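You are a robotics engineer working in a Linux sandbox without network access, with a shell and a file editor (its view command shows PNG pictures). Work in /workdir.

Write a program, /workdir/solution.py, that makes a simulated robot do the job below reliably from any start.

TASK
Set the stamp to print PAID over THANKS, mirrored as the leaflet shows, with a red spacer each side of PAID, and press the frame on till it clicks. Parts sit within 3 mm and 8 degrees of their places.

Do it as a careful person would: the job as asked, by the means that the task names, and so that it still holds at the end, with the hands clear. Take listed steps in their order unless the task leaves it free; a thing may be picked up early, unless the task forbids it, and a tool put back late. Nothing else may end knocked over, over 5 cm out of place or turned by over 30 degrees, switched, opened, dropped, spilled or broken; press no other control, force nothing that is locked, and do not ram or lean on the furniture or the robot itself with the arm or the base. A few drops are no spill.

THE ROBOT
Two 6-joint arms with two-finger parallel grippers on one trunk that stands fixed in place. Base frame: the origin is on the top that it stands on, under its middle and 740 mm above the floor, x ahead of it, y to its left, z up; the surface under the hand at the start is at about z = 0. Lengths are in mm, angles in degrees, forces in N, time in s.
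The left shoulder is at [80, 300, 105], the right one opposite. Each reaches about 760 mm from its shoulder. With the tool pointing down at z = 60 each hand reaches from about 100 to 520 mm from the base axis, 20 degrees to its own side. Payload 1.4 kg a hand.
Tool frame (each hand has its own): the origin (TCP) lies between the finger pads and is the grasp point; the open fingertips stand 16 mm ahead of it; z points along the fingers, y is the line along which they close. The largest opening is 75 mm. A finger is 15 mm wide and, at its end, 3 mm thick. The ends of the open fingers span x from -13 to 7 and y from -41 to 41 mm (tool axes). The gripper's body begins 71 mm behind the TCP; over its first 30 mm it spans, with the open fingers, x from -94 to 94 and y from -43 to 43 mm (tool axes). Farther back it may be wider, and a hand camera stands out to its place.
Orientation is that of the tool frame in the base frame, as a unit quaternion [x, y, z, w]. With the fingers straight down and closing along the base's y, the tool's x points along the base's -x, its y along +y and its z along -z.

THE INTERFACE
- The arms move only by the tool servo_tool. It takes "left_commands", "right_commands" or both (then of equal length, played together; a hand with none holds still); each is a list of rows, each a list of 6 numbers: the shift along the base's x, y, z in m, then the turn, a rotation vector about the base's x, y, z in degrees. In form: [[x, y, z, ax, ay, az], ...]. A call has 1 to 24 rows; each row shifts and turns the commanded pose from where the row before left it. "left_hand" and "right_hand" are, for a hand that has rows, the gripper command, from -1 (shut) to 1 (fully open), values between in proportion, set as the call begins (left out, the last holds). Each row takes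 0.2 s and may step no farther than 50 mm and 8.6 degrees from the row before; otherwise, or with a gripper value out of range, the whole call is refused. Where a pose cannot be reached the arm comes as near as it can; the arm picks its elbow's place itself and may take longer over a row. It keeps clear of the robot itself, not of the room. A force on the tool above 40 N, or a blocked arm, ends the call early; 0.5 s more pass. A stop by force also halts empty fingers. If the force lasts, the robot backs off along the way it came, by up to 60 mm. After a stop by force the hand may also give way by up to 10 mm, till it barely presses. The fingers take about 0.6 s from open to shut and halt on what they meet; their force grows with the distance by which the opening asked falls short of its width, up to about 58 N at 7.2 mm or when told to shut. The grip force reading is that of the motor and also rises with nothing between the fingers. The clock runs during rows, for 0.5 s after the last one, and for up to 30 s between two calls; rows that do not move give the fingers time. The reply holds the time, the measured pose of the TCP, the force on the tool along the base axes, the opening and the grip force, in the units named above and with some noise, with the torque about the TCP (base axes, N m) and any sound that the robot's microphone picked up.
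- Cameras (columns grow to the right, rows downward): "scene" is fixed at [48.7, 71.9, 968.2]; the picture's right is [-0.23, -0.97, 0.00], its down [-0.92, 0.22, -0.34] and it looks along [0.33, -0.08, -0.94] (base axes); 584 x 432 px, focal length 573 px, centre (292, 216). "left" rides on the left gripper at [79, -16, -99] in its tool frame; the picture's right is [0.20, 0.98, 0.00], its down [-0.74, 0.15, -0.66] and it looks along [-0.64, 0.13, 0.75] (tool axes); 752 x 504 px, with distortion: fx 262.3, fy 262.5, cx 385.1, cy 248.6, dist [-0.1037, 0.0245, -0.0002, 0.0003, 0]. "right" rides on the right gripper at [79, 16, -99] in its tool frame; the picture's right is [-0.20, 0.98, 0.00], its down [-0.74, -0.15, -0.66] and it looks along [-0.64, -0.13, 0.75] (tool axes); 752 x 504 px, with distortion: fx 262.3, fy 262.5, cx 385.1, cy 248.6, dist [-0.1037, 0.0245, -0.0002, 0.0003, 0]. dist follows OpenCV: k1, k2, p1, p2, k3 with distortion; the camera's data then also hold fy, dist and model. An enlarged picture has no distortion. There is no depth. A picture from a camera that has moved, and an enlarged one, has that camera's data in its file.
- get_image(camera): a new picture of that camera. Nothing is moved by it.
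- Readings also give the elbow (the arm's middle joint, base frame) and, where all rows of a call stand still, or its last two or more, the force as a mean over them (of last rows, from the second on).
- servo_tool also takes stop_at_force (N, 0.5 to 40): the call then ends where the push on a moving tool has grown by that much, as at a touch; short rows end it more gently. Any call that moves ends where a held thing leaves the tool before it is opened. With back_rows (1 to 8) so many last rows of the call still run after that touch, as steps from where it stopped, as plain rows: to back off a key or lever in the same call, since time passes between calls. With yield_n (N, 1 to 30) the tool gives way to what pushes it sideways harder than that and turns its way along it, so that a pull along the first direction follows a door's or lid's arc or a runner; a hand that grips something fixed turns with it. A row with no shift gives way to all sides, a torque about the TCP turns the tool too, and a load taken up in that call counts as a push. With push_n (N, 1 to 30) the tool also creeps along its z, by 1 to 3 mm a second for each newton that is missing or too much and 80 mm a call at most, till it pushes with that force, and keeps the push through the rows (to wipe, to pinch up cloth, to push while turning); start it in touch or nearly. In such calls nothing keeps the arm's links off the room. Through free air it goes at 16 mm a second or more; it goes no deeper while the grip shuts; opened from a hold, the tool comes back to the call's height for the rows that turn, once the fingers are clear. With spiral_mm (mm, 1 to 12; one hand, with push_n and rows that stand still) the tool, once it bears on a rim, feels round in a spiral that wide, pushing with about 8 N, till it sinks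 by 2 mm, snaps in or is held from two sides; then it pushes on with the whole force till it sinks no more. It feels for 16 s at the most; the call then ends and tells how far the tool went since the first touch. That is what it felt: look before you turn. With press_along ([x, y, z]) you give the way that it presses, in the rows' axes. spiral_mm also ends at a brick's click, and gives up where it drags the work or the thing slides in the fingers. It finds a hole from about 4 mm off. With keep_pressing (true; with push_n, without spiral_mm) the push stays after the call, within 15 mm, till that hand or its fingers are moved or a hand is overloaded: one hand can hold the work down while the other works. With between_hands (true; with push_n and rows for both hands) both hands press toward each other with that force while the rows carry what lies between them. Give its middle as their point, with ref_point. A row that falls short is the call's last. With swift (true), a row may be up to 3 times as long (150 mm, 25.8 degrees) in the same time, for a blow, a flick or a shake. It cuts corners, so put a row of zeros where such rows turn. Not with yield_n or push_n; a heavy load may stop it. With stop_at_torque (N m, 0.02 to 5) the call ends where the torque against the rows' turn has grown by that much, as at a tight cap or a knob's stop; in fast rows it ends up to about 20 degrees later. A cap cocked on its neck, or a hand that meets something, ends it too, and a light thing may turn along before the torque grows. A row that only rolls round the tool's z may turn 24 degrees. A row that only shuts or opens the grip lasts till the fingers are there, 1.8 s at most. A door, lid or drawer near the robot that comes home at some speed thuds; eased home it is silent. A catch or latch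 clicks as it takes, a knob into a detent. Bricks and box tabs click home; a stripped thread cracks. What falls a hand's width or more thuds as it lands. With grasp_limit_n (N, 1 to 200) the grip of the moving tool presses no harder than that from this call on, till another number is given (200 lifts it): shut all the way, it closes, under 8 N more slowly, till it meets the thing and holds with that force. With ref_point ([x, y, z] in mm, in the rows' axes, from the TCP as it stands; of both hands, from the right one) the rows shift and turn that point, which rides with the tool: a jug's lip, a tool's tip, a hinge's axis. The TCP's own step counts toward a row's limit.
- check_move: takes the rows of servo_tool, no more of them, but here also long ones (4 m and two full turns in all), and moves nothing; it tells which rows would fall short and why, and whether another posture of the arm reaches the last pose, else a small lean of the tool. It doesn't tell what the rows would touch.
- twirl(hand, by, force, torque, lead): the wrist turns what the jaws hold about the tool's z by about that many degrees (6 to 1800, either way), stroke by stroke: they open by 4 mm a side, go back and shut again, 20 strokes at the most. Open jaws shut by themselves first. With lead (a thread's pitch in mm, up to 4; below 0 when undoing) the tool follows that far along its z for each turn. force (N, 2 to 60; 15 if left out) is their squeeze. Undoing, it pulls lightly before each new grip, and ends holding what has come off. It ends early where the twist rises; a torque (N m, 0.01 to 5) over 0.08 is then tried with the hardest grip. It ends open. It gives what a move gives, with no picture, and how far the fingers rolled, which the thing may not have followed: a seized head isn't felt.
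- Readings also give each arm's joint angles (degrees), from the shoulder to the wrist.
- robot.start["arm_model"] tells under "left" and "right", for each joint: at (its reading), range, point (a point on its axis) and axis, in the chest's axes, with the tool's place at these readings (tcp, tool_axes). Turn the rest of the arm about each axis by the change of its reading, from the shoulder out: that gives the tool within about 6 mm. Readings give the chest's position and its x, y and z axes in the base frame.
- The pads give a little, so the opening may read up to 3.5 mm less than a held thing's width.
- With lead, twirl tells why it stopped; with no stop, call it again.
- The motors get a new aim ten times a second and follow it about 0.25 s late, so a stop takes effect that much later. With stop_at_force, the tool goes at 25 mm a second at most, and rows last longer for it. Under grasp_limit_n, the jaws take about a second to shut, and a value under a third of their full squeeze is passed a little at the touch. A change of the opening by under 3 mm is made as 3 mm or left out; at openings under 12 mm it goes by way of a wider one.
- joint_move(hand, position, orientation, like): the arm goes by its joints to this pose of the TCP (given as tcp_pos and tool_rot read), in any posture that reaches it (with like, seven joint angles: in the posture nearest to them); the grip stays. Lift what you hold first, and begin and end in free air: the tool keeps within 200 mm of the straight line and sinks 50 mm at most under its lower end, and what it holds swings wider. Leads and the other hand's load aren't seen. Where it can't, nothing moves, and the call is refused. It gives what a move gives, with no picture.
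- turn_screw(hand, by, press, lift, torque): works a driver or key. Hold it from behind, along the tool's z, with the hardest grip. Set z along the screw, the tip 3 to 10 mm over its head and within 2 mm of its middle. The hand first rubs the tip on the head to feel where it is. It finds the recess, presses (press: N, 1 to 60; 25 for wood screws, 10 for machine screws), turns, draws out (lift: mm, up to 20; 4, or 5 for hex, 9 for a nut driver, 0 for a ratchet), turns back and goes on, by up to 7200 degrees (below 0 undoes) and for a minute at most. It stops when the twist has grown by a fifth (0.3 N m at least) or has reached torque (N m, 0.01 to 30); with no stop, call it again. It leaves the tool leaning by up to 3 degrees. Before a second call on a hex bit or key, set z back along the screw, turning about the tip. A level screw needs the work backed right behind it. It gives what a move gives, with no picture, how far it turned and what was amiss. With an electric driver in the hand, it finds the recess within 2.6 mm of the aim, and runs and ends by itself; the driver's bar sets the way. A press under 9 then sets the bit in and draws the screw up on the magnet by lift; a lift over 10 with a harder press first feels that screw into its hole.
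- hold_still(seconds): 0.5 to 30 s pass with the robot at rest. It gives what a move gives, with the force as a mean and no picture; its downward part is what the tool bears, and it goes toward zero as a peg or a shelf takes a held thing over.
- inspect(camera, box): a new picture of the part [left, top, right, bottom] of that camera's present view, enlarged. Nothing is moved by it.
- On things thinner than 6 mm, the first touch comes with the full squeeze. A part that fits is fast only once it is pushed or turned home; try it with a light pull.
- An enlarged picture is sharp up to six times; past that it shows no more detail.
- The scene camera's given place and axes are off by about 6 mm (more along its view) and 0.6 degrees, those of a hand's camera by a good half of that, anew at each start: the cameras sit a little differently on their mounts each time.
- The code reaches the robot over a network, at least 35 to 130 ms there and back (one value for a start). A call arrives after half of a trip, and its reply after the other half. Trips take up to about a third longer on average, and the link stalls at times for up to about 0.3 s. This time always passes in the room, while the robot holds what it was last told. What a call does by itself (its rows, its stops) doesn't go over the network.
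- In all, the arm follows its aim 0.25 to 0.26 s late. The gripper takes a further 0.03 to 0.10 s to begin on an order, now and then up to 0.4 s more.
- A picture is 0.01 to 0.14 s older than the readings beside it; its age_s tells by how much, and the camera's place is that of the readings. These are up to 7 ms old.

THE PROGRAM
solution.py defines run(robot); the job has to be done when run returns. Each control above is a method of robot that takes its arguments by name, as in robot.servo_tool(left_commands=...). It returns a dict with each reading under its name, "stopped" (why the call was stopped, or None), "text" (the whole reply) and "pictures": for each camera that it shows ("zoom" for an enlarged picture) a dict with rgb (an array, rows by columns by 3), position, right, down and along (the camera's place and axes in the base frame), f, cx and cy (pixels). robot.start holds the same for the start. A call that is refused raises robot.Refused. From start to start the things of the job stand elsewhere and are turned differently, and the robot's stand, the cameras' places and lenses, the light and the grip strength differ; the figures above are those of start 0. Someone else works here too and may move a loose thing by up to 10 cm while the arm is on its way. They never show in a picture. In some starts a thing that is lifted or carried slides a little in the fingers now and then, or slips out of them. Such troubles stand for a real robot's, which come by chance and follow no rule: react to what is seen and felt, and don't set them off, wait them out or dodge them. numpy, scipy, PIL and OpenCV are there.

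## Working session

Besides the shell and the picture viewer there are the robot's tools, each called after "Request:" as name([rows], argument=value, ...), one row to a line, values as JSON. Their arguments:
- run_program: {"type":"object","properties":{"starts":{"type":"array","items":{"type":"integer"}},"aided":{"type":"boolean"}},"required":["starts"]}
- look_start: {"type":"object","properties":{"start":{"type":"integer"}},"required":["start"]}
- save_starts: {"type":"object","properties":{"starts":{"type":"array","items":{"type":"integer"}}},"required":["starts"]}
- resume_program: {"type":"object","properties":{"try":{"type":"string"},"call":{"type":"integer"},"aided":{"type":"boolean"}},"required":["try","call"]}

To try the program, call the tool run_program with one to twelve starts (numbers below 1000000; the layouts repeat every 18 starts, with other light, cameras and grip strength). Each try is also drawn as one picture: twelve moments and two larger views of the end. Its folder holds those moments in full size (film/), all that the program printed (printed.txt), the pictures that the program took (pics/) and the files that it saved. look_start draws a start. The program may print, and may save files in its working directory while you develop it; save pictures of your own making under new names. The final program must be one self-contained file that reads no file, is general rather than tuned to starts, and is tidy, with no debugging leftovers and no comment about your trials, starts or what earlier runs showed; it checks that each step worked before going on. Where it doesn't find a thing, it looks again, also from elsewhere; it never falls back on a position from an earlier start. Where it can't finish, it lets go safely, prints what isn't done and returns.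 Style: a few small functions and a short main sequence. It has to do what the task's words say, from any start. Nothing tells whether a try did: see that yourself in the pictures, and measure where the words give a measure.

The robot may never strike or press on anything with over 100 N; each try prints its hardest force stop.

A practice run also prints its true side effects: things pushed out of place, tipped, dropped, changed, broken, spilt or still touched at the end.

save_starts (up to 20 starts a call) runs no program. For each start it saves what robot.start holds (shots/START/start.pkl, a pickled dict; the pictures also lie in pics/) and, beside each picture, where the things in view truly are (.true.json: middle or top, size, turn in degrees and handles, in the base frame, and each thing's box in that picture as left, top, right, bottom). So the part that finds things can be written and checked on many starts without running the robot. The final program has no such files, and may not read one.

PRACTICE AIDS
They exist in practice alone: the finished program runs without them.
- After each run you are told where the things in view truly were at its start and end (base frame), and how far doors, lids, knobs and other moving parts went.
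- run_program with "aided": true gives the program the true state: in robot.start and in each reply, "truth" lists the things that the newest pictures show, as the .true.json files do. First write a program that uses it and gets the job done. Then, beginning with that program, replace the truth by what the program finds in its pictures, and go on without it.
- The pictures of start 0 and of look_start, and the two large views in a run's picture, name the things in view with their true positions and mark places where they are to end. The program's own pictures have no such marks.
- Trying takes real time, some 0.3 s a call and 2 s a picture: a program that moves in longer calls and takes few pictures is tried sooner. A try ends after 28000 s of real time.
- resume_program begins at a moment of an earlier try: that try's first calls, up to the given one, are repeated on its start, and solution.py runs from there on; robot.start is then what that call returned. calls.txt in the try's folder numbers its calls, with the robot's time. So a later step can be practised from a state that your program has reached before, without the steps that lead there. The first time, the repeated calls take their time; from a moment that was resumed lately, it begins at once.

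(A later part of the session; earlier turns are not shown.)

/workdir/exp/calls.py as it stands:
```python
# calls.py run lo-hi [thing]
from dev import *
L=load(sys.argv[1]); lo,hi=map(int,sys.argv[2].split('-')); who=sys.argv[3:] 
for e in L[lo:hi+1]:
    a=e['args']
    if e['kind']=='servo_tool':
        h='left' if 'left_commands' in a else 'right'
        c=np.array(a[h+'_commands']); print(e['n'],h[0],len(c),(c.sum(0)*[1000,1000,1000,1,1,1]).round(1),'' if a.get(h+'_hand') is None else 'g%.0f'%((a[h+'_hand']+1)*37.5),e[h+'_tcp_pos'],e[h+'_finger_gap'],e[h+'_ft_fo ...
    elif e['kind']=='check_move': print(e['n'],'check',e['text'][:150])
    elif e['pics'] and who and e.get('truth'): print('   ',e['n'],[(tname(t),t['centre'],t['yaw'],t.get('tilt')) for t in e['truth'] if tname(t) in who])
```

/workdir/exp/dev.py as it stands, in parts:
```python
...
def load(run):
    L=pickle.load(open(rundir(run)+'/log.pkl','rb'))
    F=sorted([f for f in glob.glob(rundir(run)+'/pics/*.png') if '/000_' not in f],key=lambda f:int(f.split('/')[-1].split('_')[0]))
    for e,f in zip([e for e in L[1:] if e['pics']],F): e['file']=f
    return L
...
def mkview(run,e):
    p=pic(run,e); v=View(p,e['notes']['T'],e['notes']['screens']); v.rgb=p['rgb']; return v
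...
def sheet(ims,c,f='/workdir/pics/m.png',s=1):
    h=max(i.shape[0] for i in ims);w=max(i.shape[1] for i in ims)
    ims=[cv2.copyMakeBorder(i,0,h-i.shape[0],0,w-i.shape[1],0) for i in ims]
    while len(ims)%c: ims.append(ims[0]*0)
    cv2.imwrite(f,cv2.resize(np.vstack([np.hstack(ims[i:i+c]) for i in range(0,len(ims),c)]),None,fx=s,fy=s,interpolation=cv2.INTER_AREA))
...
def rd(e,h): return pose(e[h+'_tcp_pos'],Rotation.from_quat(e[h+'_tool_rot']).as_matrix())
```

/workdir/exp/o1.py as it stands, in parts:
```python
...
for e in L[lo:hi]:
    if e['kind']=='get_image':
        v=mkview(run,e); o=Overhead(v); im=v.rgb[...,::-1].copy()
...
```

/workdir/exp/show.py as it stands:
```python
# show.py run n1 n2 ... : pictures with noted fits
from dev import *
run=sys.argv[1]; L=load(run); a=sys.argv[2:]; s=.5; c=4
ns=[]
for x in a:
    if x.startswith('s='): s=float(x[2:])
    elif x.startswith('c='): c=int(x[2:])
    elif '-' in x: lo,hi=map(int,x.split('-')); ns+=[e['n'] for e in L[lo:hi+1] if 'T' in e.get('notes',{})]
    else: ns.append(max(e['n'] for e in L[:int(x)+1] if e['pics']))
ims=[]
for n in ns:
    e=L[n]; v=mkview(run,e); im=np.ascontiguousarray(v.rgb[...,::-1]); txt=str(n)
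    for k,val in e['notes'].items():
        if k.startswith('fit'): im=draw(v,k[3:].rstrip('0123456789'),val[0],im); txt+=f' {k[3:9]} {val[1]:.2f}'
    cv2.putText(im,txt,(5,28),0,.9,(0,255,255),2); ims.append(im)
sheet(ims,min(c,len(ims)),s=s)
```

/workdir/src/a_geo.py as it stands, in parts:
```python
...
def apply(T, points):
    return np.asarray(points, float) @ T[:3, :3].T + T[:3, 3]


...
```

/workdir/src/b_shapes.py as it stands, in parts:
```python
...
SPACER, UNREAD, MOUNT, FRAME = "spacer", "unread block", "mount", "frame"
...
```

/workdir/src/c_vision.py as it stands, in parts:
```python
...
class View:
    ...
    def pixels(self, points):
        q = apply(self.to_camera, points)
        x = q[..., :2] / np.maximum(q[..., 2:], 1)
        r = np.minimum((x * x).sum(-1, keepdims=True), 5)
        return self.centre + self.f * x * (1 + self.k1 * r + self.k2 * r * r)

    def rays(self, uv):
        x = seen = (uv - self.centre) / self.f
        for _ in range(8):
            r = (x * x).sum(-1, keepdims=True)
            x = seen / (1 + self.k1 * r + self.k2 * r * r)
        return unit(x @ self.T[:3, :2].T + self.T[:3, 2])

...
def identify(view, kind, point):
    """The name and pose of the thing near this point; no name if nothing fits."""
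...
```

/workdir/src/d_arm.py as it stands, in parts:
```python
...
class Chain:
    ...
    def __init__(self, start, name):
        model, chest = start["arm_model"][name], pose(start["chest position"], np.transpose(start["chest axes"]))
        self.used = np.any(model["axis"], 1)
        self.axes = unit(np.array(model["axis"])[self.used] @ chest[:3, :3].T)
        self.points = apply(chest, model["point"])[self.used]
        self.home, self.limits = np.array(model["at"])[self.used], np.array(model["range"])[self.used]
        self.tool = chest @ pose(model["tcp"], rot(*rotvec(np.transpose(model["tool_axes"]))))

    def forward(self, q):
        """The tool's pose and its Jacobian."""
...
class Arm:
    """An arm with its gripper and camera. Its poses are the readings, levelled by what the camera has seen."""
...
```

View /workdir/pics/m.png

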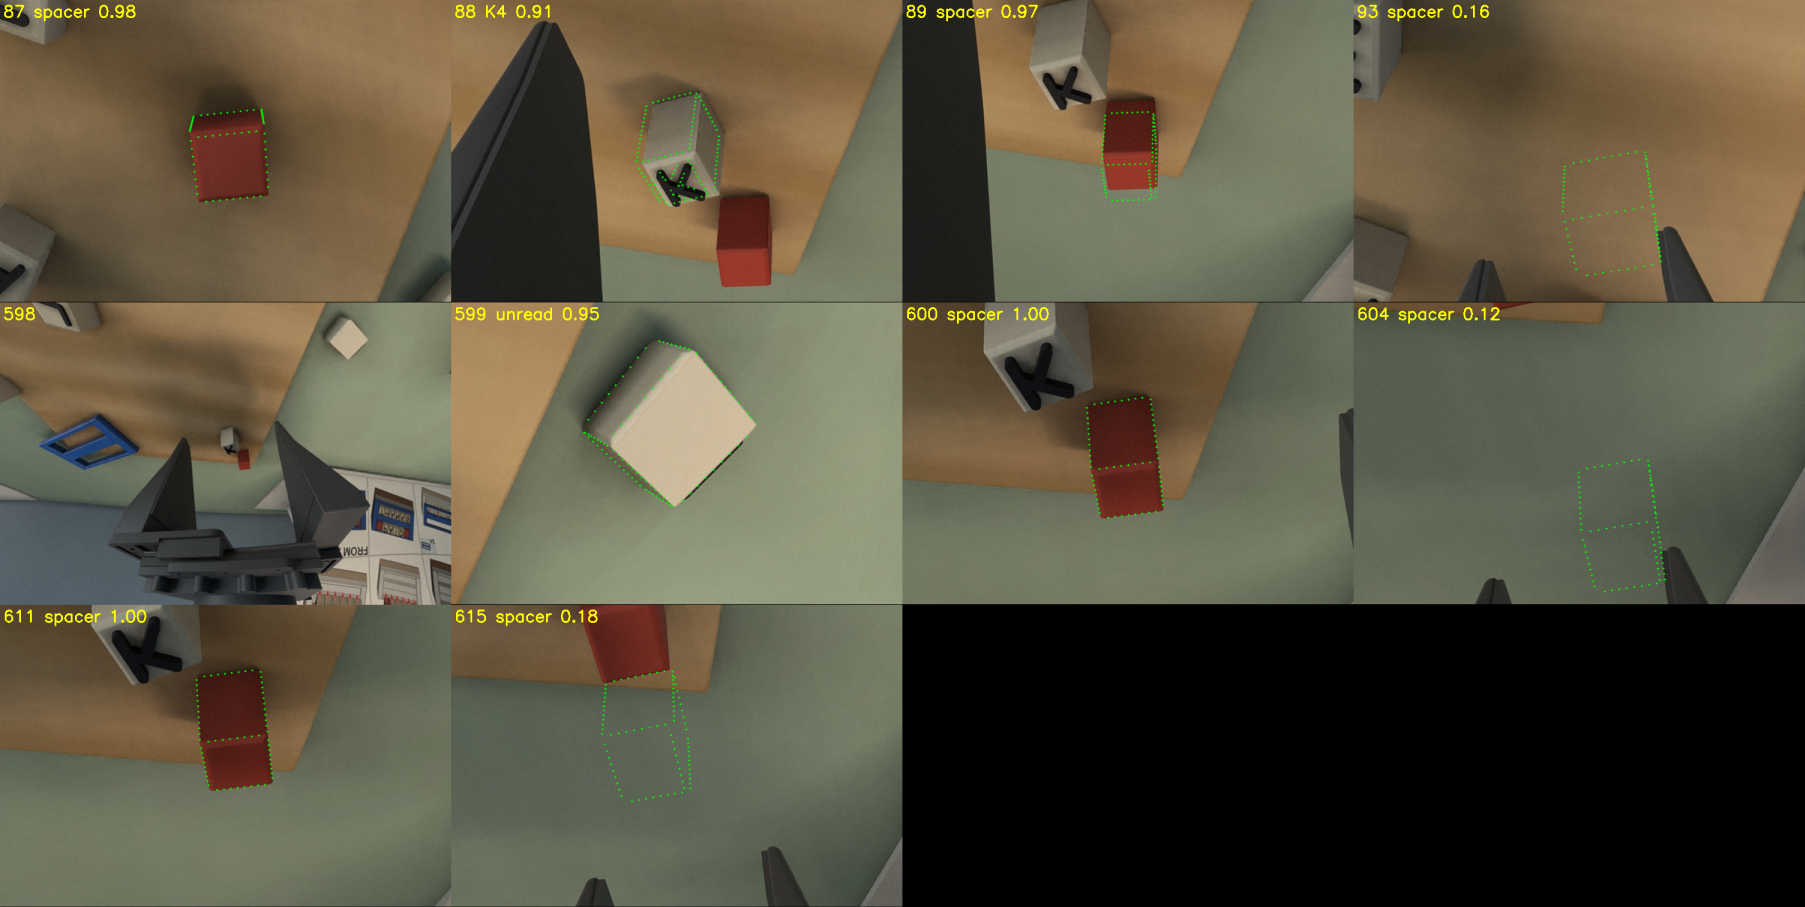

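```bash
cd /workdir/exp; python - <<'E'
from dev import *
L=load('16:1')
for e in L[594:617]:
    if e['kind']=='servo_tool':
        print(e['n'],e['clock'],e['right_tcp_pos'],e['right_tool_rot'],e['right_joint angles']); 
        if e['n'] in(603,614): print((np.array(e['args']['right_commands'])*[1000,1000,1000,1,1,1]).round(1))
    elif e['pics']:
        p=list(e['pics'].values())[0]; n=e['notes']; print(e['n'],'cam',np.round(p['position'],1),np.round(p['along'],2),'used',n['T'][:3,3].round(1),n['T'][:3,2].round(2),'tool',n['tool'][:3,3].round(1),n['tool'][:3,2].round(2),e['args'].get('box'),p.get('age_s'),[(k,v[0][:3,3].round(1)) for k,v in n.items() if k.startswith('fit')])
E
```

```text
594 cam [ 400.2 -117.7  162.1] [ 0.75  0.13 -0.65] used [ 400.7 -118.4  150.7] [ 0.78  0.16 -0.61] tool [ 492.9 -100.3   75.6] [ 0.19  0.08 -0.98] [305, 113, 454, 213] 0.018 [('fitspacer4', array([ 483. , -108.2,   11.2]))]
595 524.5 [491.0, -102.4, 84.0] [-0.181, 0.981, 0.005, 0.07] [24.8, 60.7, 0.0, 21.2, 90.1, 91.5, 3.7]
597 526.9 [454.6, -118.2, 87.7] [-0.207, 0.972, 0.017, 0.111] [25.0, 35.2, 0.0, 66.0, 66.0, 91.0, 0.8]
598 cam [ 356.  -143.5  166.3] [ 0.78  0.19 -0.6 ] used [ 357.1 -143.5  154.8] [ 0.81  0.21 -0.55] tool [ 452.9 -118.7   86.4] [ 0.25  0.11 -0.96] None 0.021 []
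599 cam [ 355.  -145.   166.7] [ 0.77  0.19 -0.6 ] used [ 356.  -145.1  155.2] [ 0.8   0.21 -0.56] tool [ 451.1 -120.7   85.8] [ 0.24  0.11 -0.96] [482, 0, 672, 127] 0.022 [('fitunread block4', array([375.2, -47.5,  27. ]))]
600 cam [ 354.4 -144.5  166.4] [ 0.77  0.19 -0.61] used [ 362.1 -140.7  164.5] [ 0.75  0.18 -0.64] tool [ 450.3 -120.1   85.3] [ 0.15  0.06 -0.99] [332, 167, 461, 254] 0.044 [('fitspacer4', array([ 490. , -100.7,   16.7]))]
603 530.9 [489.8, -98.6, 78.2] [-0.185, 0.98, 0.006, 0.067] [25.2, 60.3, 0.0, 23.4, 88.6, 91.2, 3.8]
[[ 8.8  4.4  0.6 -0.2  0.5 -0.5]
 [ 7.9  3.9 -0.1 -0.2  0.4 -0.5]
 [ 7.   3.5 -0.8 -0.2  0.4 -0.5]
 [ 6.   3.1 -1.5 -0.2  0.4 -0.5]
 [ 5.   2.6 -2.2 -0.2  0.4 -0.5]
 [ 4.   2.1 -2.9 -0.2  0.4 -0.5]
 [ 2.9  1.6 -3.5 -0.2  0.4 -0.5]]
604 cam [ 398.6 -116.3  165.1] [ 0.74  0.13 -0.66] used [ 400.  -116.5  155.1] [ 0.76  0.15 -0.63] tool [489.8 -98.9  77. ] [ 0.16  0.07 -0.98] [308, 128, 452, 225] 0.019 [('fitspacer4', array([500. , -89.4,  33.1]))]
605 531.9 [497.2, -96.0, 99.7] [-0.183, 0.977, 0.014, 0.104] [25.2, 57.2, 0.0, 24.2, 86.6, 91.3, 3.7]
607 534.1 [451.5, -118.6, 80.2] [-0.21, 0.973, 0.012, 0.095] [25.2, 36.6, 0.0, 65.5, 67.1, 91.1, 0.7]
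608 cam [ 355.6 -143.3  162.2] [ 0.76  0.19 -0.62] used [ 357.3 -143.   152.2] [ 0.78  0.2  -0.59] tool [ 450.  -119.4   79.1] [ 0.21  0.09 -0.97] None 0.045 []
609 cam [ 352.9 -143.7  160.8] [ 0.75  0.18 -0.64] used [ 354.5 -143.5  150.7] [ 0.77  0.2  -0.6 ] tool [ 445.9 -120.3   76. ] [ 0.19  0.08 -0.98] [490, 35, 668, 154] 0.036 [('fitunread block4', array([378.3, -43.1,  30.6]))]
610 cam [ 353.6 -143.6  161.2] [ 0.75  0.18 -0.63] used [ 357.2 -146.7  152.4] [ 0.76  0.23 -0.61] tool [ 446.8 -120.1   76.7] [ 0.17  0.13 -0.98] [11, 0, 243, 156] 0.044 [('fitunread block4', array([ 404.6, -236.3,   16. ]))]
611 cam [ 353.5 -143.6  161.1] [ 0.75  0.18 -0.63] used [ 357.1 -146.7  152.3] [ 0.76  0.23 -0.61] tool [ 446.7 -120.1   76.6] [ 0.17  0.13 -0.98] [326, 183, 457, 271] 0.016 [('fitspacer4', array([490. , -97. ,  16.6]))]
614 538.1 [487.7, -99.7, 73.7] [-0.184, 0.981, 0.004, 0.059] [25.2, 60.3, 0.0, 24.6, 88.5, 91.2, 3.9]
[[ 8.7  4.1  1.1 -0.1  0.3 -0.6]
 [ 7.8  3.7  0.4 -0.1  0.3 -0.6]
 [ 7.   3.3 -0.2 -0.1  0.3 -0.6]
 [ 6.1  2.9 -0.9 -0.1  0.3 -0.6]
 [ 5.1  2.4 -1.5 -0.1  0.3 -0.6]
 [ 4.2  2.  -2.1 -0.1  0.3 -0.6]
 [ 3.2  1.5 -2.6 -0.1  0.3 -0.6]]
615 cam [ 397.5 -116.3  161.4] [ 0.73  0.13 -0.67] used [ 397.5 -117.2  149.9] [ 0.76  0.15 -0.63] tool [487.3 -99.6  71.8] [ 0.16  0.07 -0.98] [306, 128, 452, 226] 0.03 [('fitspacer4', array([ 489.7, -106.1,   11.7]))]
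616 539.0 [489.9, -99.0, 72.7] [-0.183, 0.981, 0.004, 0.06] [25.1, 61.8, 0.0, 21.8, 89.6, 91.2, 3.9]
```

```bash
cd /workdir/exp; python - <<'E'
from dev import *
L=load('16:1')
class R: start=dict(L[0],pictures=pickle.load(open('/workdir/shots/1/start.pkl','rb'))['pictures'])
a=Arm(R,'right')
for n in (597,603,614,538,549):
    e=L[n]; T=a.chain.forward(np.array(e['right_joint angles'])[a.chain.used])[0]; print(n,T[:3,3],e['right_tcp_pos'],T[:3,2],rd(e,'right')[:3,2],e['right_joint angles'])
for n in (539,550,561,572,615,625):
    e=L[n]; v=mkview('16:1',e); rgb=v.rgb.astype(float); m=(rgb[...,0]>1.9*rgb[...,1]); ys,xs=np.nonzero(m)
    ray=v.rays(np.array([xs.mean(),ys.mean()]))
    for d in (140,155,170):
        name,T=_=identify(v,SPACER,v.eye+ray*d)
        if name: print(n,T[:3,3],T[:3,2],'tool',e['notes']['tool'][:3,3]); break
print(inv(e['notes']['tool'])@e['notes']['T'])
E
python show.py 16:1 535 539 550 561 572 s=.6 c=3
```

```text
597 [ 454.85 -118.49   88.04] [454.6, -118.2, 87.7] [ 0.21  0.08 -0.98] [ 0.21  0.08 -0.97] [25.0, 35.2, 0.0, 66.0, 66.0, 91.0, 0.8]
603 [490.1  -98.32  78.41] [489.8, -98.6, 78.2] [ 0.13  0.04 -0.99] [ 0.13  0.04 -0.99] [25.2, 60.3, 0.0, 23.4, 88.6, 91.2, 3.8]
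614 [487.43 -99.5   73.69] [487.7, -99.7, 73.7] [ 0.11  0.03 -0.99] [ 0.11  0.03 -0.99] [25.2, 60.3, 0.0, 24.6, 88.5, 91.2, 3.9]
538 [491.16 -99.61  70.86] [490.9, -99.7, 70.8] [ 0.13  0.03 -0.99] [ 0.13  0.03 -0.99] [25.1, 58.3, 0.0, 29.1, 84.9, 91.6, 4.3]
549 [491.61 -99.18  82.11] [491.1, -99.3, 82.3] [ 0.15  0.04 -0.99] [ 0.15  0.04 -0.99] [25.1, 57.2, 0.0, 28.5, 85.3, 91.4, 3.8]
539 [ 476.93 -108.61    1.39] [-0.07 -0.    1.  ] tool [ 490.45 -100.1    70.55]
550 [ 478.93 -108.92    3.  ] [-0.08 -0.01  1.  ] tool [491.76 -98.51  83.35]
561 [ 478.99 -108.23    1.32] [0.05 0.03 1.  ] tool [490.97 -97.26  75.99]
572 [ 475.22 -112.12   -4.2 ] [0.07 0.04 1.  ] tool [491.4  -98.38  74.26]
615 [ 471.75 -113.14   -3.47] [ 0.94  0.35 -0.05] tool [487.33 -99.62  71.79]
625 [ 462.9  -110.2     9.86] [ 0.07 -1.    0.02] tool [491.62 -99.39  76.07]
[[ -0.2   -0.74  -0.64  75.  ]
 [  0.98  -0.15  -0.13  16.49]
 [  0.    -0.66   0.75 -92.57]
 [  0.     0.     0.     1.  ]]
```

View /workdir/pics/m.png

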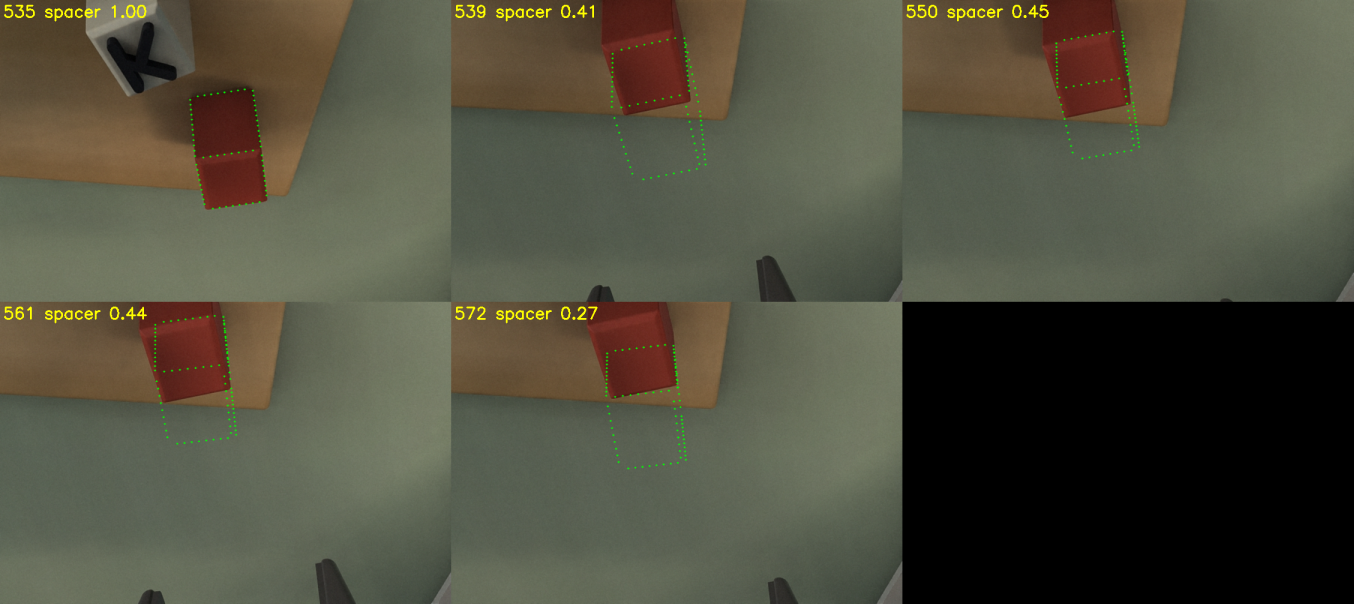

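```bash
cd /workdir/exp; python calls.py 16:7 361-404 I | grep -v check; python show.py 16:7 271-290 314-328 360-378 s=.45 c=6
```

```text
    361 [('I', [246.0, 303.0, 7.0], 29.0, 90)]
364 l 7 [-41.6  -6.9 -42.5  10.4 -37.1  23.9] g28 [240.2, 302.7, 61.2] 28.2 [0.4, 0.2, 1.8]  
    365 [('I', [246.0, 303.0, 7.0], 29.0, 90)]
366 l 2 [  0.9  -1.7 -16.3   2.4   0.8   1.9]  [240.4, 301.0, 45.2] 28.2 [0.7, 0.4, 1.6]  
    367 [('I', [246.0, 303.0, 7.0], 29.0, 90)]
368 l 2 [  1.1   0.6 -16.7  -0.6   0.2  -0.3]  [241.2, 301.9, 28.4] 28.2 [-1.0, -1.2, 0.8]  
    369 [('I', [246.0, 303.0, 7.0], 29.0, 90)]
370 l 1 [ 1.5  1.4 -7.6 -0.5 -0.  -0.5]  [242.9, 303.8, 20.7] 28.2 [0.9, -1.2, 0.4]  
371 l 5 [0. 0. 0. 0. 0. 0.] g0 [243.4, 303.8, 20.9] 14.1 [-0.3, 0.0, -0.4]  
372 l 3 [ 0.   0.  55.  -0.1  0.2  0. ]  [242.4, 304.7, 72.4] 14.1 [-0.8, -0.8, -1.5]  
    373 [('I', [245.0, 303.0, 60.0], -20.0, 90)]
376 l 7 [ 37.9   6.7  27.7 -13.1  37.7 -24.4]  [278.2, 310.7, 101.4] 14.1 [-2.6, -0.4, -1.1]  
    377 [('I', [276.0, 308.0, 88.0], 5.0, 126)]
    378 [('I', [276.0, 308.0, 88.0], 5.0, 126)]
385 l 7 [-35.4  -6.9 -39.9  12.3 -35.3  25.7]  [245.4, 303.4, 62.8] 14.1 [1.4, -1.5, 1.5]  
386 l 1 [ -2.4   0.9 -13.3   0.4  -0.1  -0. ]  [241.2, 305.0, 49.6] 14.1 [-0.2, 0.1, 0.7]  
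387 l 1 [ 0.  0. -3.  0.  0.  0.]  [242.0, 304.2, 47.3] 14.1 [0.3, 0.4, 1.1]  
388 l 1 [ 0.  0. -3.  0.  0.  0.]  [241.3, 304.3, 43.7] 14.1 [0.2, -0.3, 0.9]  
389 l 1 [ 0.  0. -3.  0.  0.  0.]  [241.5, 304.2, 40.8] 14.1 [-0.6, 0.2, 1.1]  
390 l 1 [ 0.  0. -3.  0.  0.  0.]  [242.2, 304.2, 38.1] 14.1 [-0.2, 1.0, 0.1]  
391 l 1 [ 0.  0. -3.  0.  0.  0.]  [241.5, 304.6, 35.1] 14.1 [0.4, -0.3, 1.0]  
392 l 1 [ 0.  0. -3.  0.  0.  0.]  [241.2, 304.4, 32.1] 14.1 [1.0, 0.3, 0.7]  
393 l 1 [ 0.  0. -3.  0.  0.  0.]  [241.6, 304.2, 29.1] 14.1 [-0.5, 0.1, 0.7]  
394 l 1 [ 0.  0. -3.  0.  0.  0.]  [242.7, 303.8, 26.4] 14.1 [0.2, 0.2, -0.1]  
395 l 1 [ 0.  0. -3.  0.  0.  0.]  [242.1, 304.4, 23.0] 14.1 [0.7, -1.1, 0.7]  
396 l 1 [ 0.  0. -3.  0.  0.  0.]  [242.8, 304.5, 20.5] 14.1 [-0.4, -1.6, 2.7]  
397 l 1 [ 0.  0. -3.  0.  0.  0.]  [243.0, 303.9, 20.4] 14.1 [-0.2, -0.7, 5.1]  
398 l 1 [0. 0. 2. 0. 0. 0.]  [243.0, 303.6, 20.6] 14.1 [0.9, 0.3, 0.4]  
399 l 5 [0. 0. 0. 0. 0. 0.] g28 [242.3, 303.9, 19.6] 28.0 [0.3, 0.0, 0.4]  
400 l 3 [ 0.   0.  45.  -0.1  0.2  0. ]  [241.5, 304.0, 61.2] 28.0 [-0.2, 1.7, -1.9]  
402 l 7 [ 38.8   6.6  38.9 -12.4  35.2 -25.5] g75 [280.2, 310.9, 100.9] 74.7 [-1.0, -0.5, 0.2]  
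    403 [('I', [245.0, 303.0, 7.0], 42.0, 90)]
    404 [('I', [245.0, 303.0, 7.0], 42.0, 90)]
```

View /workdir/pics/m.png

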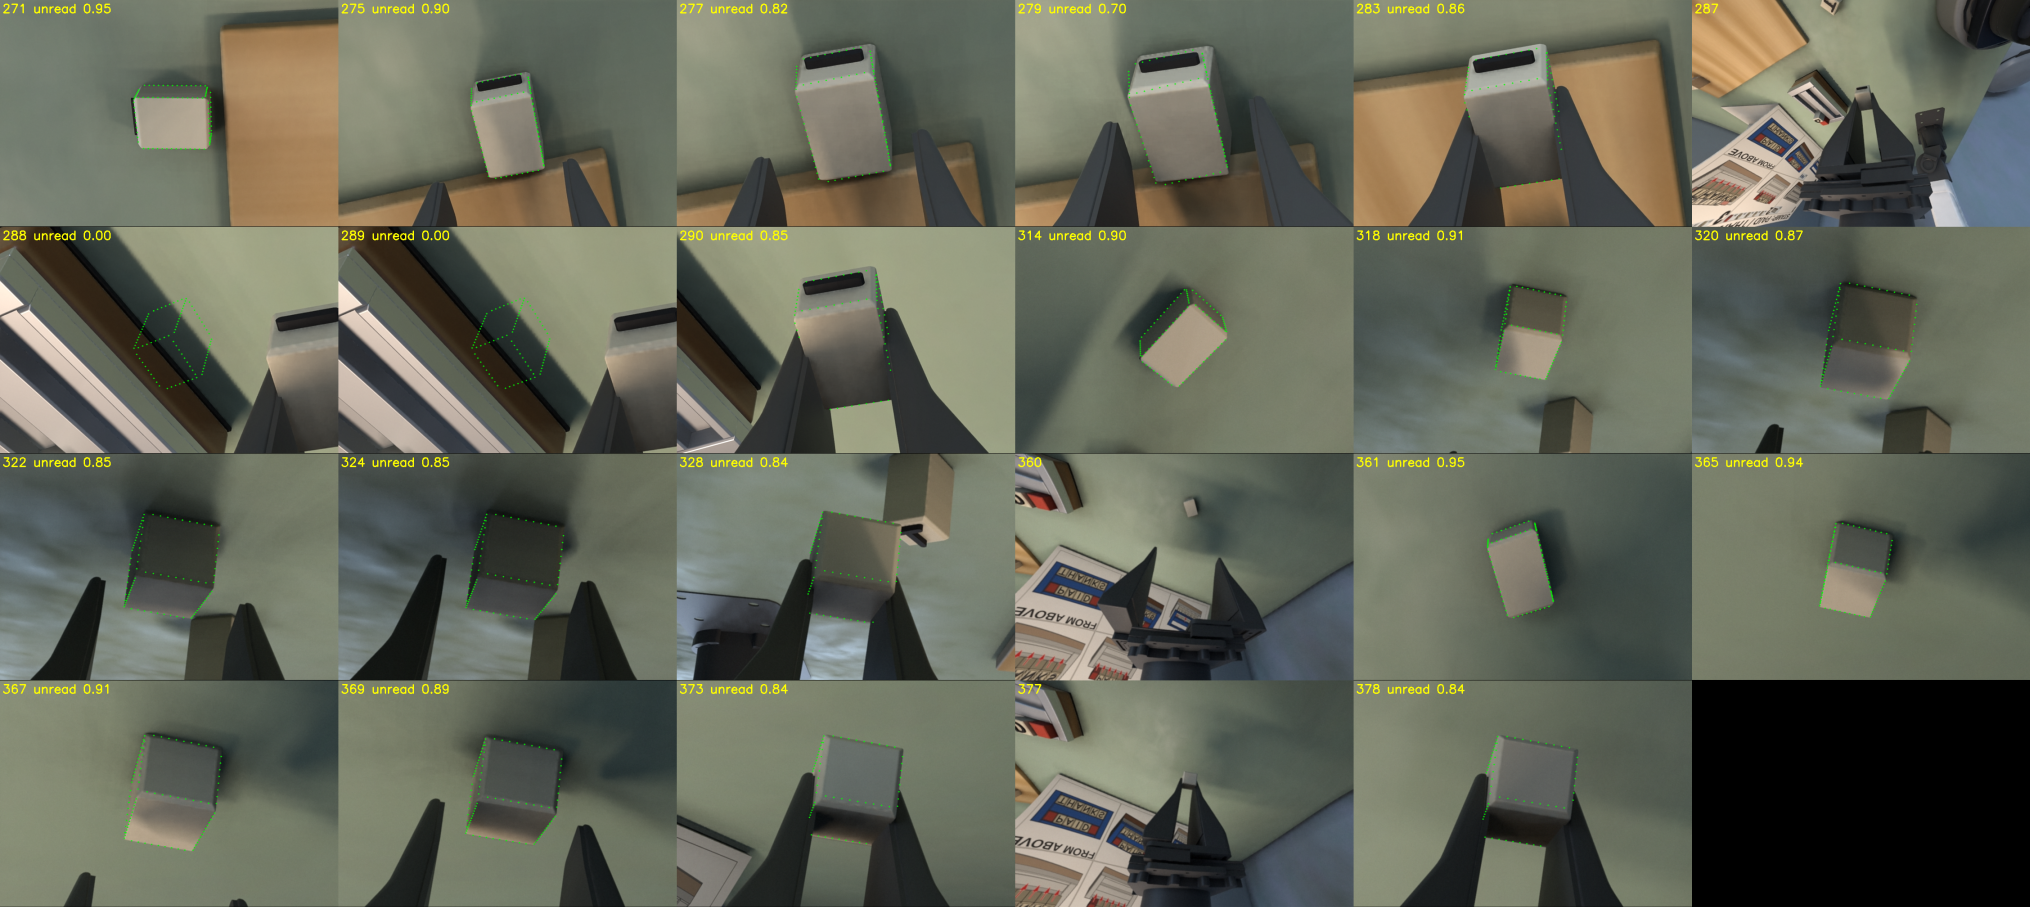

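```bash
cd /workdir/exp; python calls.py 16:7 684-706 A K; echo; python calls.py 16:1 812-823; echo;  python calls.py 16:5 176-187 spacer; python - <<'E'
from dev import *
L=load('16:5')
print(L[185]['text'][:900])
E
head -12 ../runs/016_start5/printed.txt | cut -c1-400; python show.py 16:5 182-186  s=.6 c=3
```

```text
684 check every row is in reach
685 check every row is in reach
686 l 8 [ 15.7  10.2 -40.3 -37.2   0.8 -33.5] g28 [175.7, 32.6, 62.9] 28.3 [0.9, -2.2, 1.1]  
    687 [('A', [166.0, 30.0, 7.0], 80.0, 90), ('A', [471.0, -63.0, 21.0], 78.0, 0), ('K', [420.0, -298.0, 8.0], -170.0, 90)]
688 l 2 [  0.4   3.1 -18.2  -1.8   0.1   0.9]  [175.2, 36.3, 44.5] 28.3 [-0.4, -0.2, -0.3]  
    689 [('A', [166.0, 30.0, 7.0], 80.0, 90), ('A', [471.0, -63.0, 21.0], 78.0, 0), ('K', [420.0, -298.0, 8.0], -170.0, 90)]
690 l 2 [  0.4  -1.7 -17.3  -0.1  -0.4   0.4]  [175.8, 33.8, 28.0] 28.3 [-0.5, 1.0, 0.5]  
    691 [('A', [166.0, 30.0, 7.0], 80.0, 90), ('A', [471.0, -63.0, 21.0], 78.0, 0), ('K', [420.0, -298.0, 8.0], -170.0, 90)]
692 l 1 [-0.7 -0.3 -8.   0.7 -0.1  0.2]  [176.5, 35.1, 18.6] 28.3 [-1.9, 0.6, 0.0]  
693 l 5 [0. 0. 0. 0. 0. 0.] g0 [175.2, 34.9, 18.0] 14.1 [-0.6, -0.3, 0.0]  
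694 l 3 [ 0.   0.  55.   0.1  0.   0. ]  [175.2, 34.2, 71.1] 14.1 [-0.8, 0.3, -0.8]  
    695 [('A', [166.0, 28.0, 60.0], -21.0, 90), ('A', [471.0, -63.0, 21.0], 78.0, 0), ('K', [420.0, -298.0, 8.0], -170.0, 90)]
696 check every row is in reach
697 check every row is in reach
698 l 24 [ 81.2 369.7  29.   36.4   1.8 130.3]  [143.1, 154.4, 126.0] 0.0 [-1.6, 1.9, -1.1] stopped in row 10 (left hand): the held thing left the tool; the commanded pose is now the measured one 
699 check every row is in reach
700 check every row is in reach
701 l 15 [113.6 249.8 -26.   -0.1  -0.   88.5]  [254.8, 402.3, 100.2] 0.0 [-1.3, -1.0, -0.7]  
    702 [('A', [45.0, 162.0, 13.0], 171.0, 0), ('A', [471.0, -63.0, 21.0], 78.0, 0), ('K', [420.0, -298.0, 8.0], -170.0, 90)]
    703 [('A', [45.0, 162.0, 13.0], 171.0, 0), ('A', [471.0, -63.0, 21.0], 78.0, 0), ('K', [420.0, -298.0, 8.0], -170.0, 90)]
    704 [('A', [45.0, 162.0, 13.0], 171.0, 0), ('A', [471.0, -63.0, 21.0], 78.0, 0), ('K', [420.0, -298.0, 8.0], -170.0, 90)]
705 check every row is in reach
706 l 3 [  8.  -48.2  25.   -0.1  -0.2 -12.8]  [262.9, 356.2, 123.9] 0.0 [-2.7, -0.4, -1.7]  

815 check every row is in reach
816 l 16 [-200.6  166.1   -0.9    0.4    1.   -60. ] g75 [-63.8, 174.1, 110.2] 75.0 [0.0, 1.0, 0.3]  
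820 check every row is in reach
821 l 6 [ 93.1 -46.8  -0.4  -0.    0.2  34.3] g75 [6.3, 143.0, 110.8] 75.0 [1.2, 1.1, -1.2] stopped in row 6 (left hand): the arm was blocked; the commanded pose is now the measured one 
822 check every row is in reach
823 l 9 [141.    5.4  -0.8  -1.5  -0.3  49.3] g75 [145.8, 145.9, 110.1] 75.0 [-0.5, -2.0, 1.4]  

176 l 1 [-0.   0.1 -7.2 -0.3  0.1  0.2]  [252.3, 329.9, 26.0] 27.9 [0.5, 0.4, -0.1]  
177 l 5 [0. 0. 0. 0. 0. 0.] g0 [251.9, 329.9, 25.5] 14.3 [-0.1, 0.3, 0.5]  
178 l 3 [ 0.  0. 55. -0.  0.  0.]  [250.0, 329.3, 77.9] 14.3 [-0.6, 0.2, -1.2]  
    179 [('spacer', [380.0, -137.0, 11.0], 153.0, 0), ('spacer', [248.0, 328.0, 63.0], -171.0, 0)]
180 check every row is in reach
181 l 8 [-67.1 -66.3  16.4  -0.2  -0.2 -40.7]  [185.2, 264.5, 96.2] 14.3 [0.7, -1.2, 0.1]  
182 l 1 [-2.1 -1.7 -3.9  0.1 -0.1 -0.6]  [182.5, 262.1, 93.2] 14.3 [1.3, -0.3, 0.9]  
    183 [('spacer', [380.0, -137.0, 11.0], 153.0, 0), ('spacer', [181.0, 265.0, 78.0], 148.0, 0)]
    184 [('spacer', [380.0, -137.0, 11.0], 153.0, 0), ('spacer', [181.0, 265.0, 78.0], 148.0, 0)]
185 l 4 [ -1.2   0.9 -28.3  -1.1  -1.    0.3]  [182.9, 262.3, 84.1] 14.3 [-0.2, -0.3, -0.4]  
    186 [('spacer', [380.0, -137.0, 11.0], 153.0, 0), ('spacer', [181.0, 265.0, 69.0], 148.0, 0)]
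187 l 3 [ 0.  0. 40. -0.  0. -0.]  [181.4, 263.1, 122.0] 14.3 [-1.4, -0.4, -1.8]  
clock: 143.4
left_tcp_pos: [182.9, 262.3, 84.1]
left_tool_rot: [0.272, 0.962, 0.003, 0.004]
left_ft_force: [-0.2, -0.3, -0.4]
left_wrist_torque: [-0.01, 0.05, 0.0]
left_finger_gap: 14.3
left_finger_force: 55.8
left_joint angles: [21.0, -22.7, 0.0, 131.8, 70.4, 90.3, -10.6]
left_elbow: [-16.1, 329.1, 349.0]
left hand out of reach, approached as far as the arm can: row 2 (row 2: the arm would meet the robot's body; short by 6.0 mm and 0.0 degrees)
right_tcp_pos: [260.6, -353.2, 123.6]
right_tool_rot: [0.13, 0.992, -0.008, 0.002]
right_ft_force: [-0.2, 0.1, 0.2]
right_wrist_torque: [0.0, 0.0, 0.03]
right_finger_gap: 75.1
right_finger_force: 0.1
right_joint angles: [-14.3, -4.9, 0.0, 109.5, 75.0, 90.9, 0.7]
right_elbow: [58.0, -299.1, 368.1]
left joints allow a turn about the tool's z of: [120.0, 0.0]
chest position: [0.1, -0.1, 105.0]
chest axes: [[1.0, 0.0, 0.0], [0.0, 1.0, 0.0], [0.0, 0.0
36 SETBACK the right arm has no way there
36 SETBACK the right arm has no way there
87 things spacer[381, -133, 10] K[338, -92, 19] H[316, -160, 19] frame[320, -13, 13] L[210, -74, 20] P[157, -75, 20] E[159, -23, 20] spacer[208, 66, 19] T[81, 45, 19] unread block[198, -193, 8]* D[70, -65, 20] None[60, -207, 16] unread block[266, 96, 8]* L[217, -81, 20] A[166, 66, 22] S[83, 12, 22] None[111, -74, 16] None[102, -109, 16] None[38, 209, 16] I[-91, 41, 19] None[64, 207, 16] mount[199,
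96 take left spacer 208.1  66.8  18.3 | 1.0
108 load   0.3   0.1  -0.1   0.0   0.1   0.1 | True
112 load  -0.2  -0.1   0.3  -0.1  -0.4   0.2 | True
115 align  -1.2  -0.8  19.3  -1.2  -0.6  -0.2 |   0.0   1.1  -0.1 |
115 SETBACK the spacer is held up above its place
124 load   0.1   0.1  -0.1  -0.1   0.1  -0.0 | True
127 align  -2.3  -0.8  20.0   0.7   0.2  -0.4 |  -0.3  -1.4  -0.2 |
127 SETBACK the spacer is held up above its place
136 load  -0.0  -0.1   0.1  -0.1  -0.0   0.0 | True
```

View /workdir/runs/016_start5/film.png

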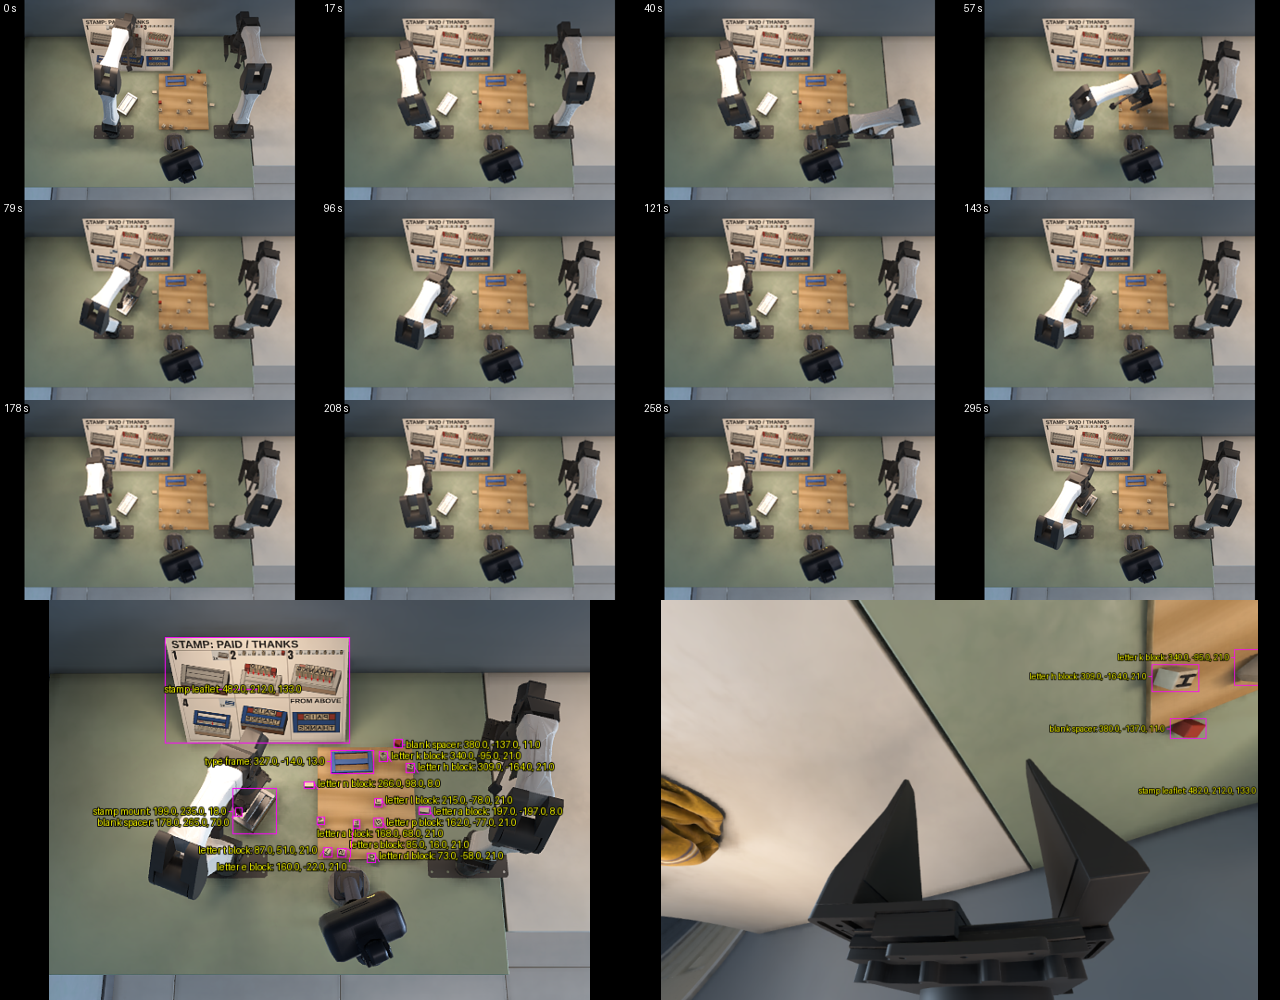

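```bash
cd /workdir/exp; python - <<'E'
from dev import *
ims=[]
for r in ('16:5','16:1','16:9'):
    L=load(r); c=[]
    for e in L[:100]:
        if e['kind']=='get_image':
            v=mkview(r,e); q=apply(v.to_camera,[0,0,40]); 
            if q[2]>0: c.append((norm(q[:2])/q[2]+norm(q)/300,e['n']))
    for _,n in sorted(c)[:2]:
        v=mkview(r,L[n]); im=v.rgb[...,::-1].copy(); im=np.clip(im*1.6,0,255).astype('u1')
        for z,col in ((0,(0,255,0)),(60,(0,255,255)),(120,(0,0,255))):
            a=np.radians(np.arange(0,360,6)); P=np.c_[34*np.cos(a),34*np.sin(a),0*a+z]
            for u in v.pixels(P): cv2.circle(im,tuple(u.astype(int)),1,col,-1)
        cv2.putText(im,f'{r} {n}',(5,25),0,.9,(255,255,255),2); ims.append(im)
    print(r,L[0]['arm_model']['left']['point'][0],L[0]['arm_model']['right']['point'][0],L[0]['chest position'])
sheet(ims,3,s=.8)
E
```

```text
16:5 [60.0, 300.0, -40.9] [60.0, -300.0, -40.9] [0.1, -0.1, 105.0]
16:1 [60.0, 300.0, -40.9] [60.0, -300.0, -40.9] [0.1, -0.0, 105.1]
16:9 [60.0, 300.0, -40.9] [60.0, -300.0, -40.9] [-0.1, 0.2, 105.0]
```

View /workdir/pics/m.png

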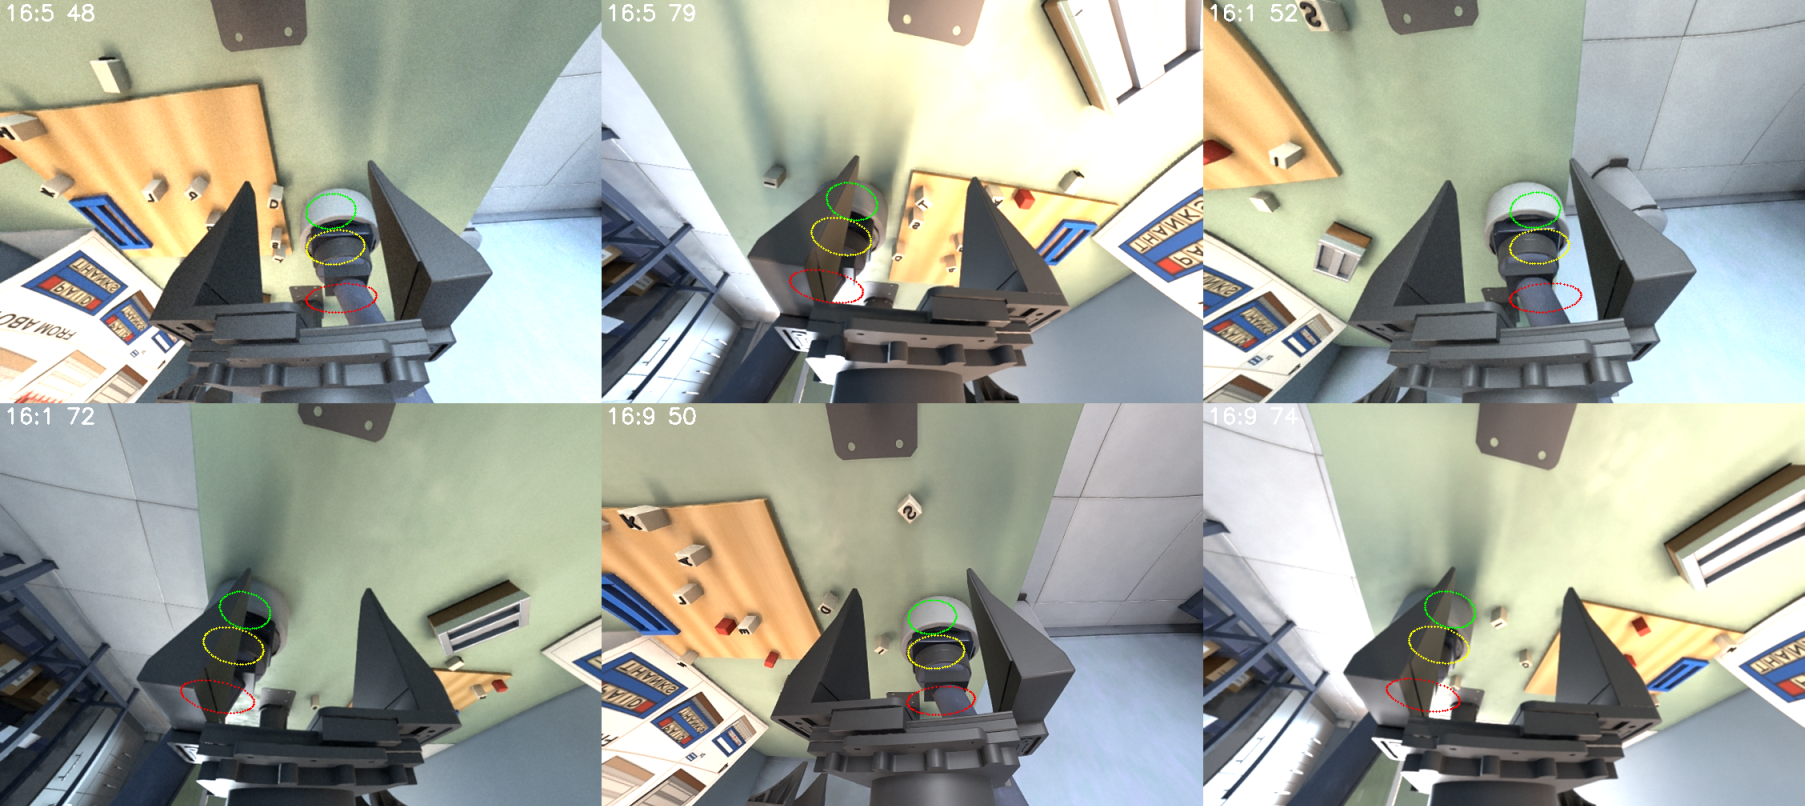

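```bash
cd /workdir/exp; python calls.py 16:9 280-300 I | grep -v check; python calls.py 16:1 272-290 I | grep -v check; python show.py 16:9 287-299 s=.5 c=4; cp ../pics/m.png /tmp/a.png; python show.py 16:1 272-290 s=.5 c=4; python -c "
import cv2,numpy as np
cv2.imwrite('/workdir/pics/m.png',np.vstack([cv2.imread('/tmp/a.png'),cv2.imread('/workdir/pics/m.png')]))"
```

```text
280 l 1 [ 0.  0. -3.  0.  0.  0.]  [150.6, 471.4, 27.6] 14.1 [1.1, 0.4, 2.8]  
281 l 1 [ 0.  0. -3.  0.  0.  0.]  [150.2, 471.7, 27.4] 14.1 [0.1, -0.2, 5.2]  
282 l 1 [0. 0. 2. 0. 0. 0.]  [151.1, 471.2, 27.5] 14.1 [-1.1, -0.7, 1.9]  
283 l 5 [0. 0. 0. 0. 0. 0.] g28 [150.7, 471.3, 27.5] 28.2 [0.2, -0.2, 1.1]  
284 l 3 [ 0.  0. 45. -0. -0. -0.]  [150.3, 469.8, 67.2] 28.2 [0.1, 0.2, -0.6]  
286 l 3 [14.  26.3 33.1 -0.  -0.  -0.3] g75 [164.8, 496.1, 101.7] 74.9 [-1.4, -2.1, -2.1]  
    287 [('I', [156.0, 457.0, 13.0], -116.0, 0)]
    288 [('I', [156.0, 457.0, 13.0], -116.0, 0)]
291 l 3 [-15.5 -26.  -34.6   0.6   0.3   0. ] g28 [149.3, 471.4, 68.8] 28.2 [0.3, 1.3, 0.1]  
    292 [('I', [156.0, 457.0, 13.0], -116.0, 0)]
293 l 2 [  2.1  -1.  -16.2   0.6  -0.1   0.4]  [151.1, 471.3, 52.0] 28.2 [1.5, 2.5, 0.1]  
    294 [('I', [156.0, 457.0, 13.0], -116.0, 0)]
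295 l 2 [ -0.2  -0.3 -16.   -0.4   0.4  -0.2]  [150.7, 470.9, 37.2] 28.2 [0.2, 0.9, 1.1]  
    296 [('I', [156.0, 457.0, 13.0], -116.0, 0)]
297 l 1 [ 0.   0.1 -8.4 -0.1  0.3 -0.1]  [150.7, 470.5, 28.6] 28.2 [0.2, 1.1, 0.5]  
298 l 5 [0. 0. 0. 0. 0. 0.] g0 [150.8, 469.5, 27.2] 14.1 [0.3, -1.0, -0.1]  
299 l 3 [ 0.  0. 55. -0. -0. -0.]  [151.1, 469.3, 80.2] 0.0 [0.3, -0.4, -0.1] stopped in row 3 (left hand): the held thing left the tool; the commanded pose is now the measured one 
300 l 3 [ 0.  0. 40. -0. -0. -0.]  [151.4, 468.2, 117.9] 0.0 [0.0, -0.4, -1.1]  
    272 [('I', [241.0, -120.0, 21.0], -38.0, 0)]
275 l 18 [ 34.4 -21.7 -13.9  11.   33.3 115.4] g26 [253.0, -107.8, 77.2] 25.5 [-0.6, 1.5, 0.2]  
    276 [('I', [241.0, -120.0, 21.0], -38.0, 0)]
277 l 2 [ -3.8   0.4 -13.5  -0.6   0.    1.2]  [249.5, -106.1, 58.9] 25.5 [-0.3, -0.8, -0.2]  
    278 [('I', [241.0, -120.0, 21.0], -38.0, 0)]
279 l 2 [ -1.6  -2.1 -12.1  -0.6  -0.4  -0.2]  [248.6, -108.1, 49.2] 25.5 [0.3, -0.3, 0.0]  
    280 [('I', [241.0, -120.0, 21.0], -38.0, 0)]
281 l 1 [-1.8 -0.7 -9.8  0.4 -0.  -0.4]  [246.4, -110.1, 43.9] 25.5 [0.0, -0.8, -0.2]  
282 l 5 [0. 0. 0. 0. 0. 0.] g0 [246.7, -109.8, 43.5] 12.1 [0.7, 0.6, 0.7]  
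283 l 3 [ 0.   0.  55.   0.1  0.  -0. ]  [246.4, -109.1, 90.5] 12.1 [-1.0, 0.5, -0.9]  
    284 [('I', [241.0, -120.0, 67.0], -38.0, 1)]
287 l 24 [-34.7 294.1  24.8  -5.1 -16.4 -88.7]  [209.2, 185.1, 119.7] 12.1 [0.5, -0.4, 0.3]  
288 l 6 [ 68.  103.2 -15.1   0.    0.   34.1]  [278.1, 286.5, 104.5] 12.1 [1.8, -0.8, 0.9]  
    289 [('I', [279.0, 287.0, 84.0], -94.0, 14)]
    290 [('I', [279.0, 287.0, 84.0], -93.0, 14)]
```

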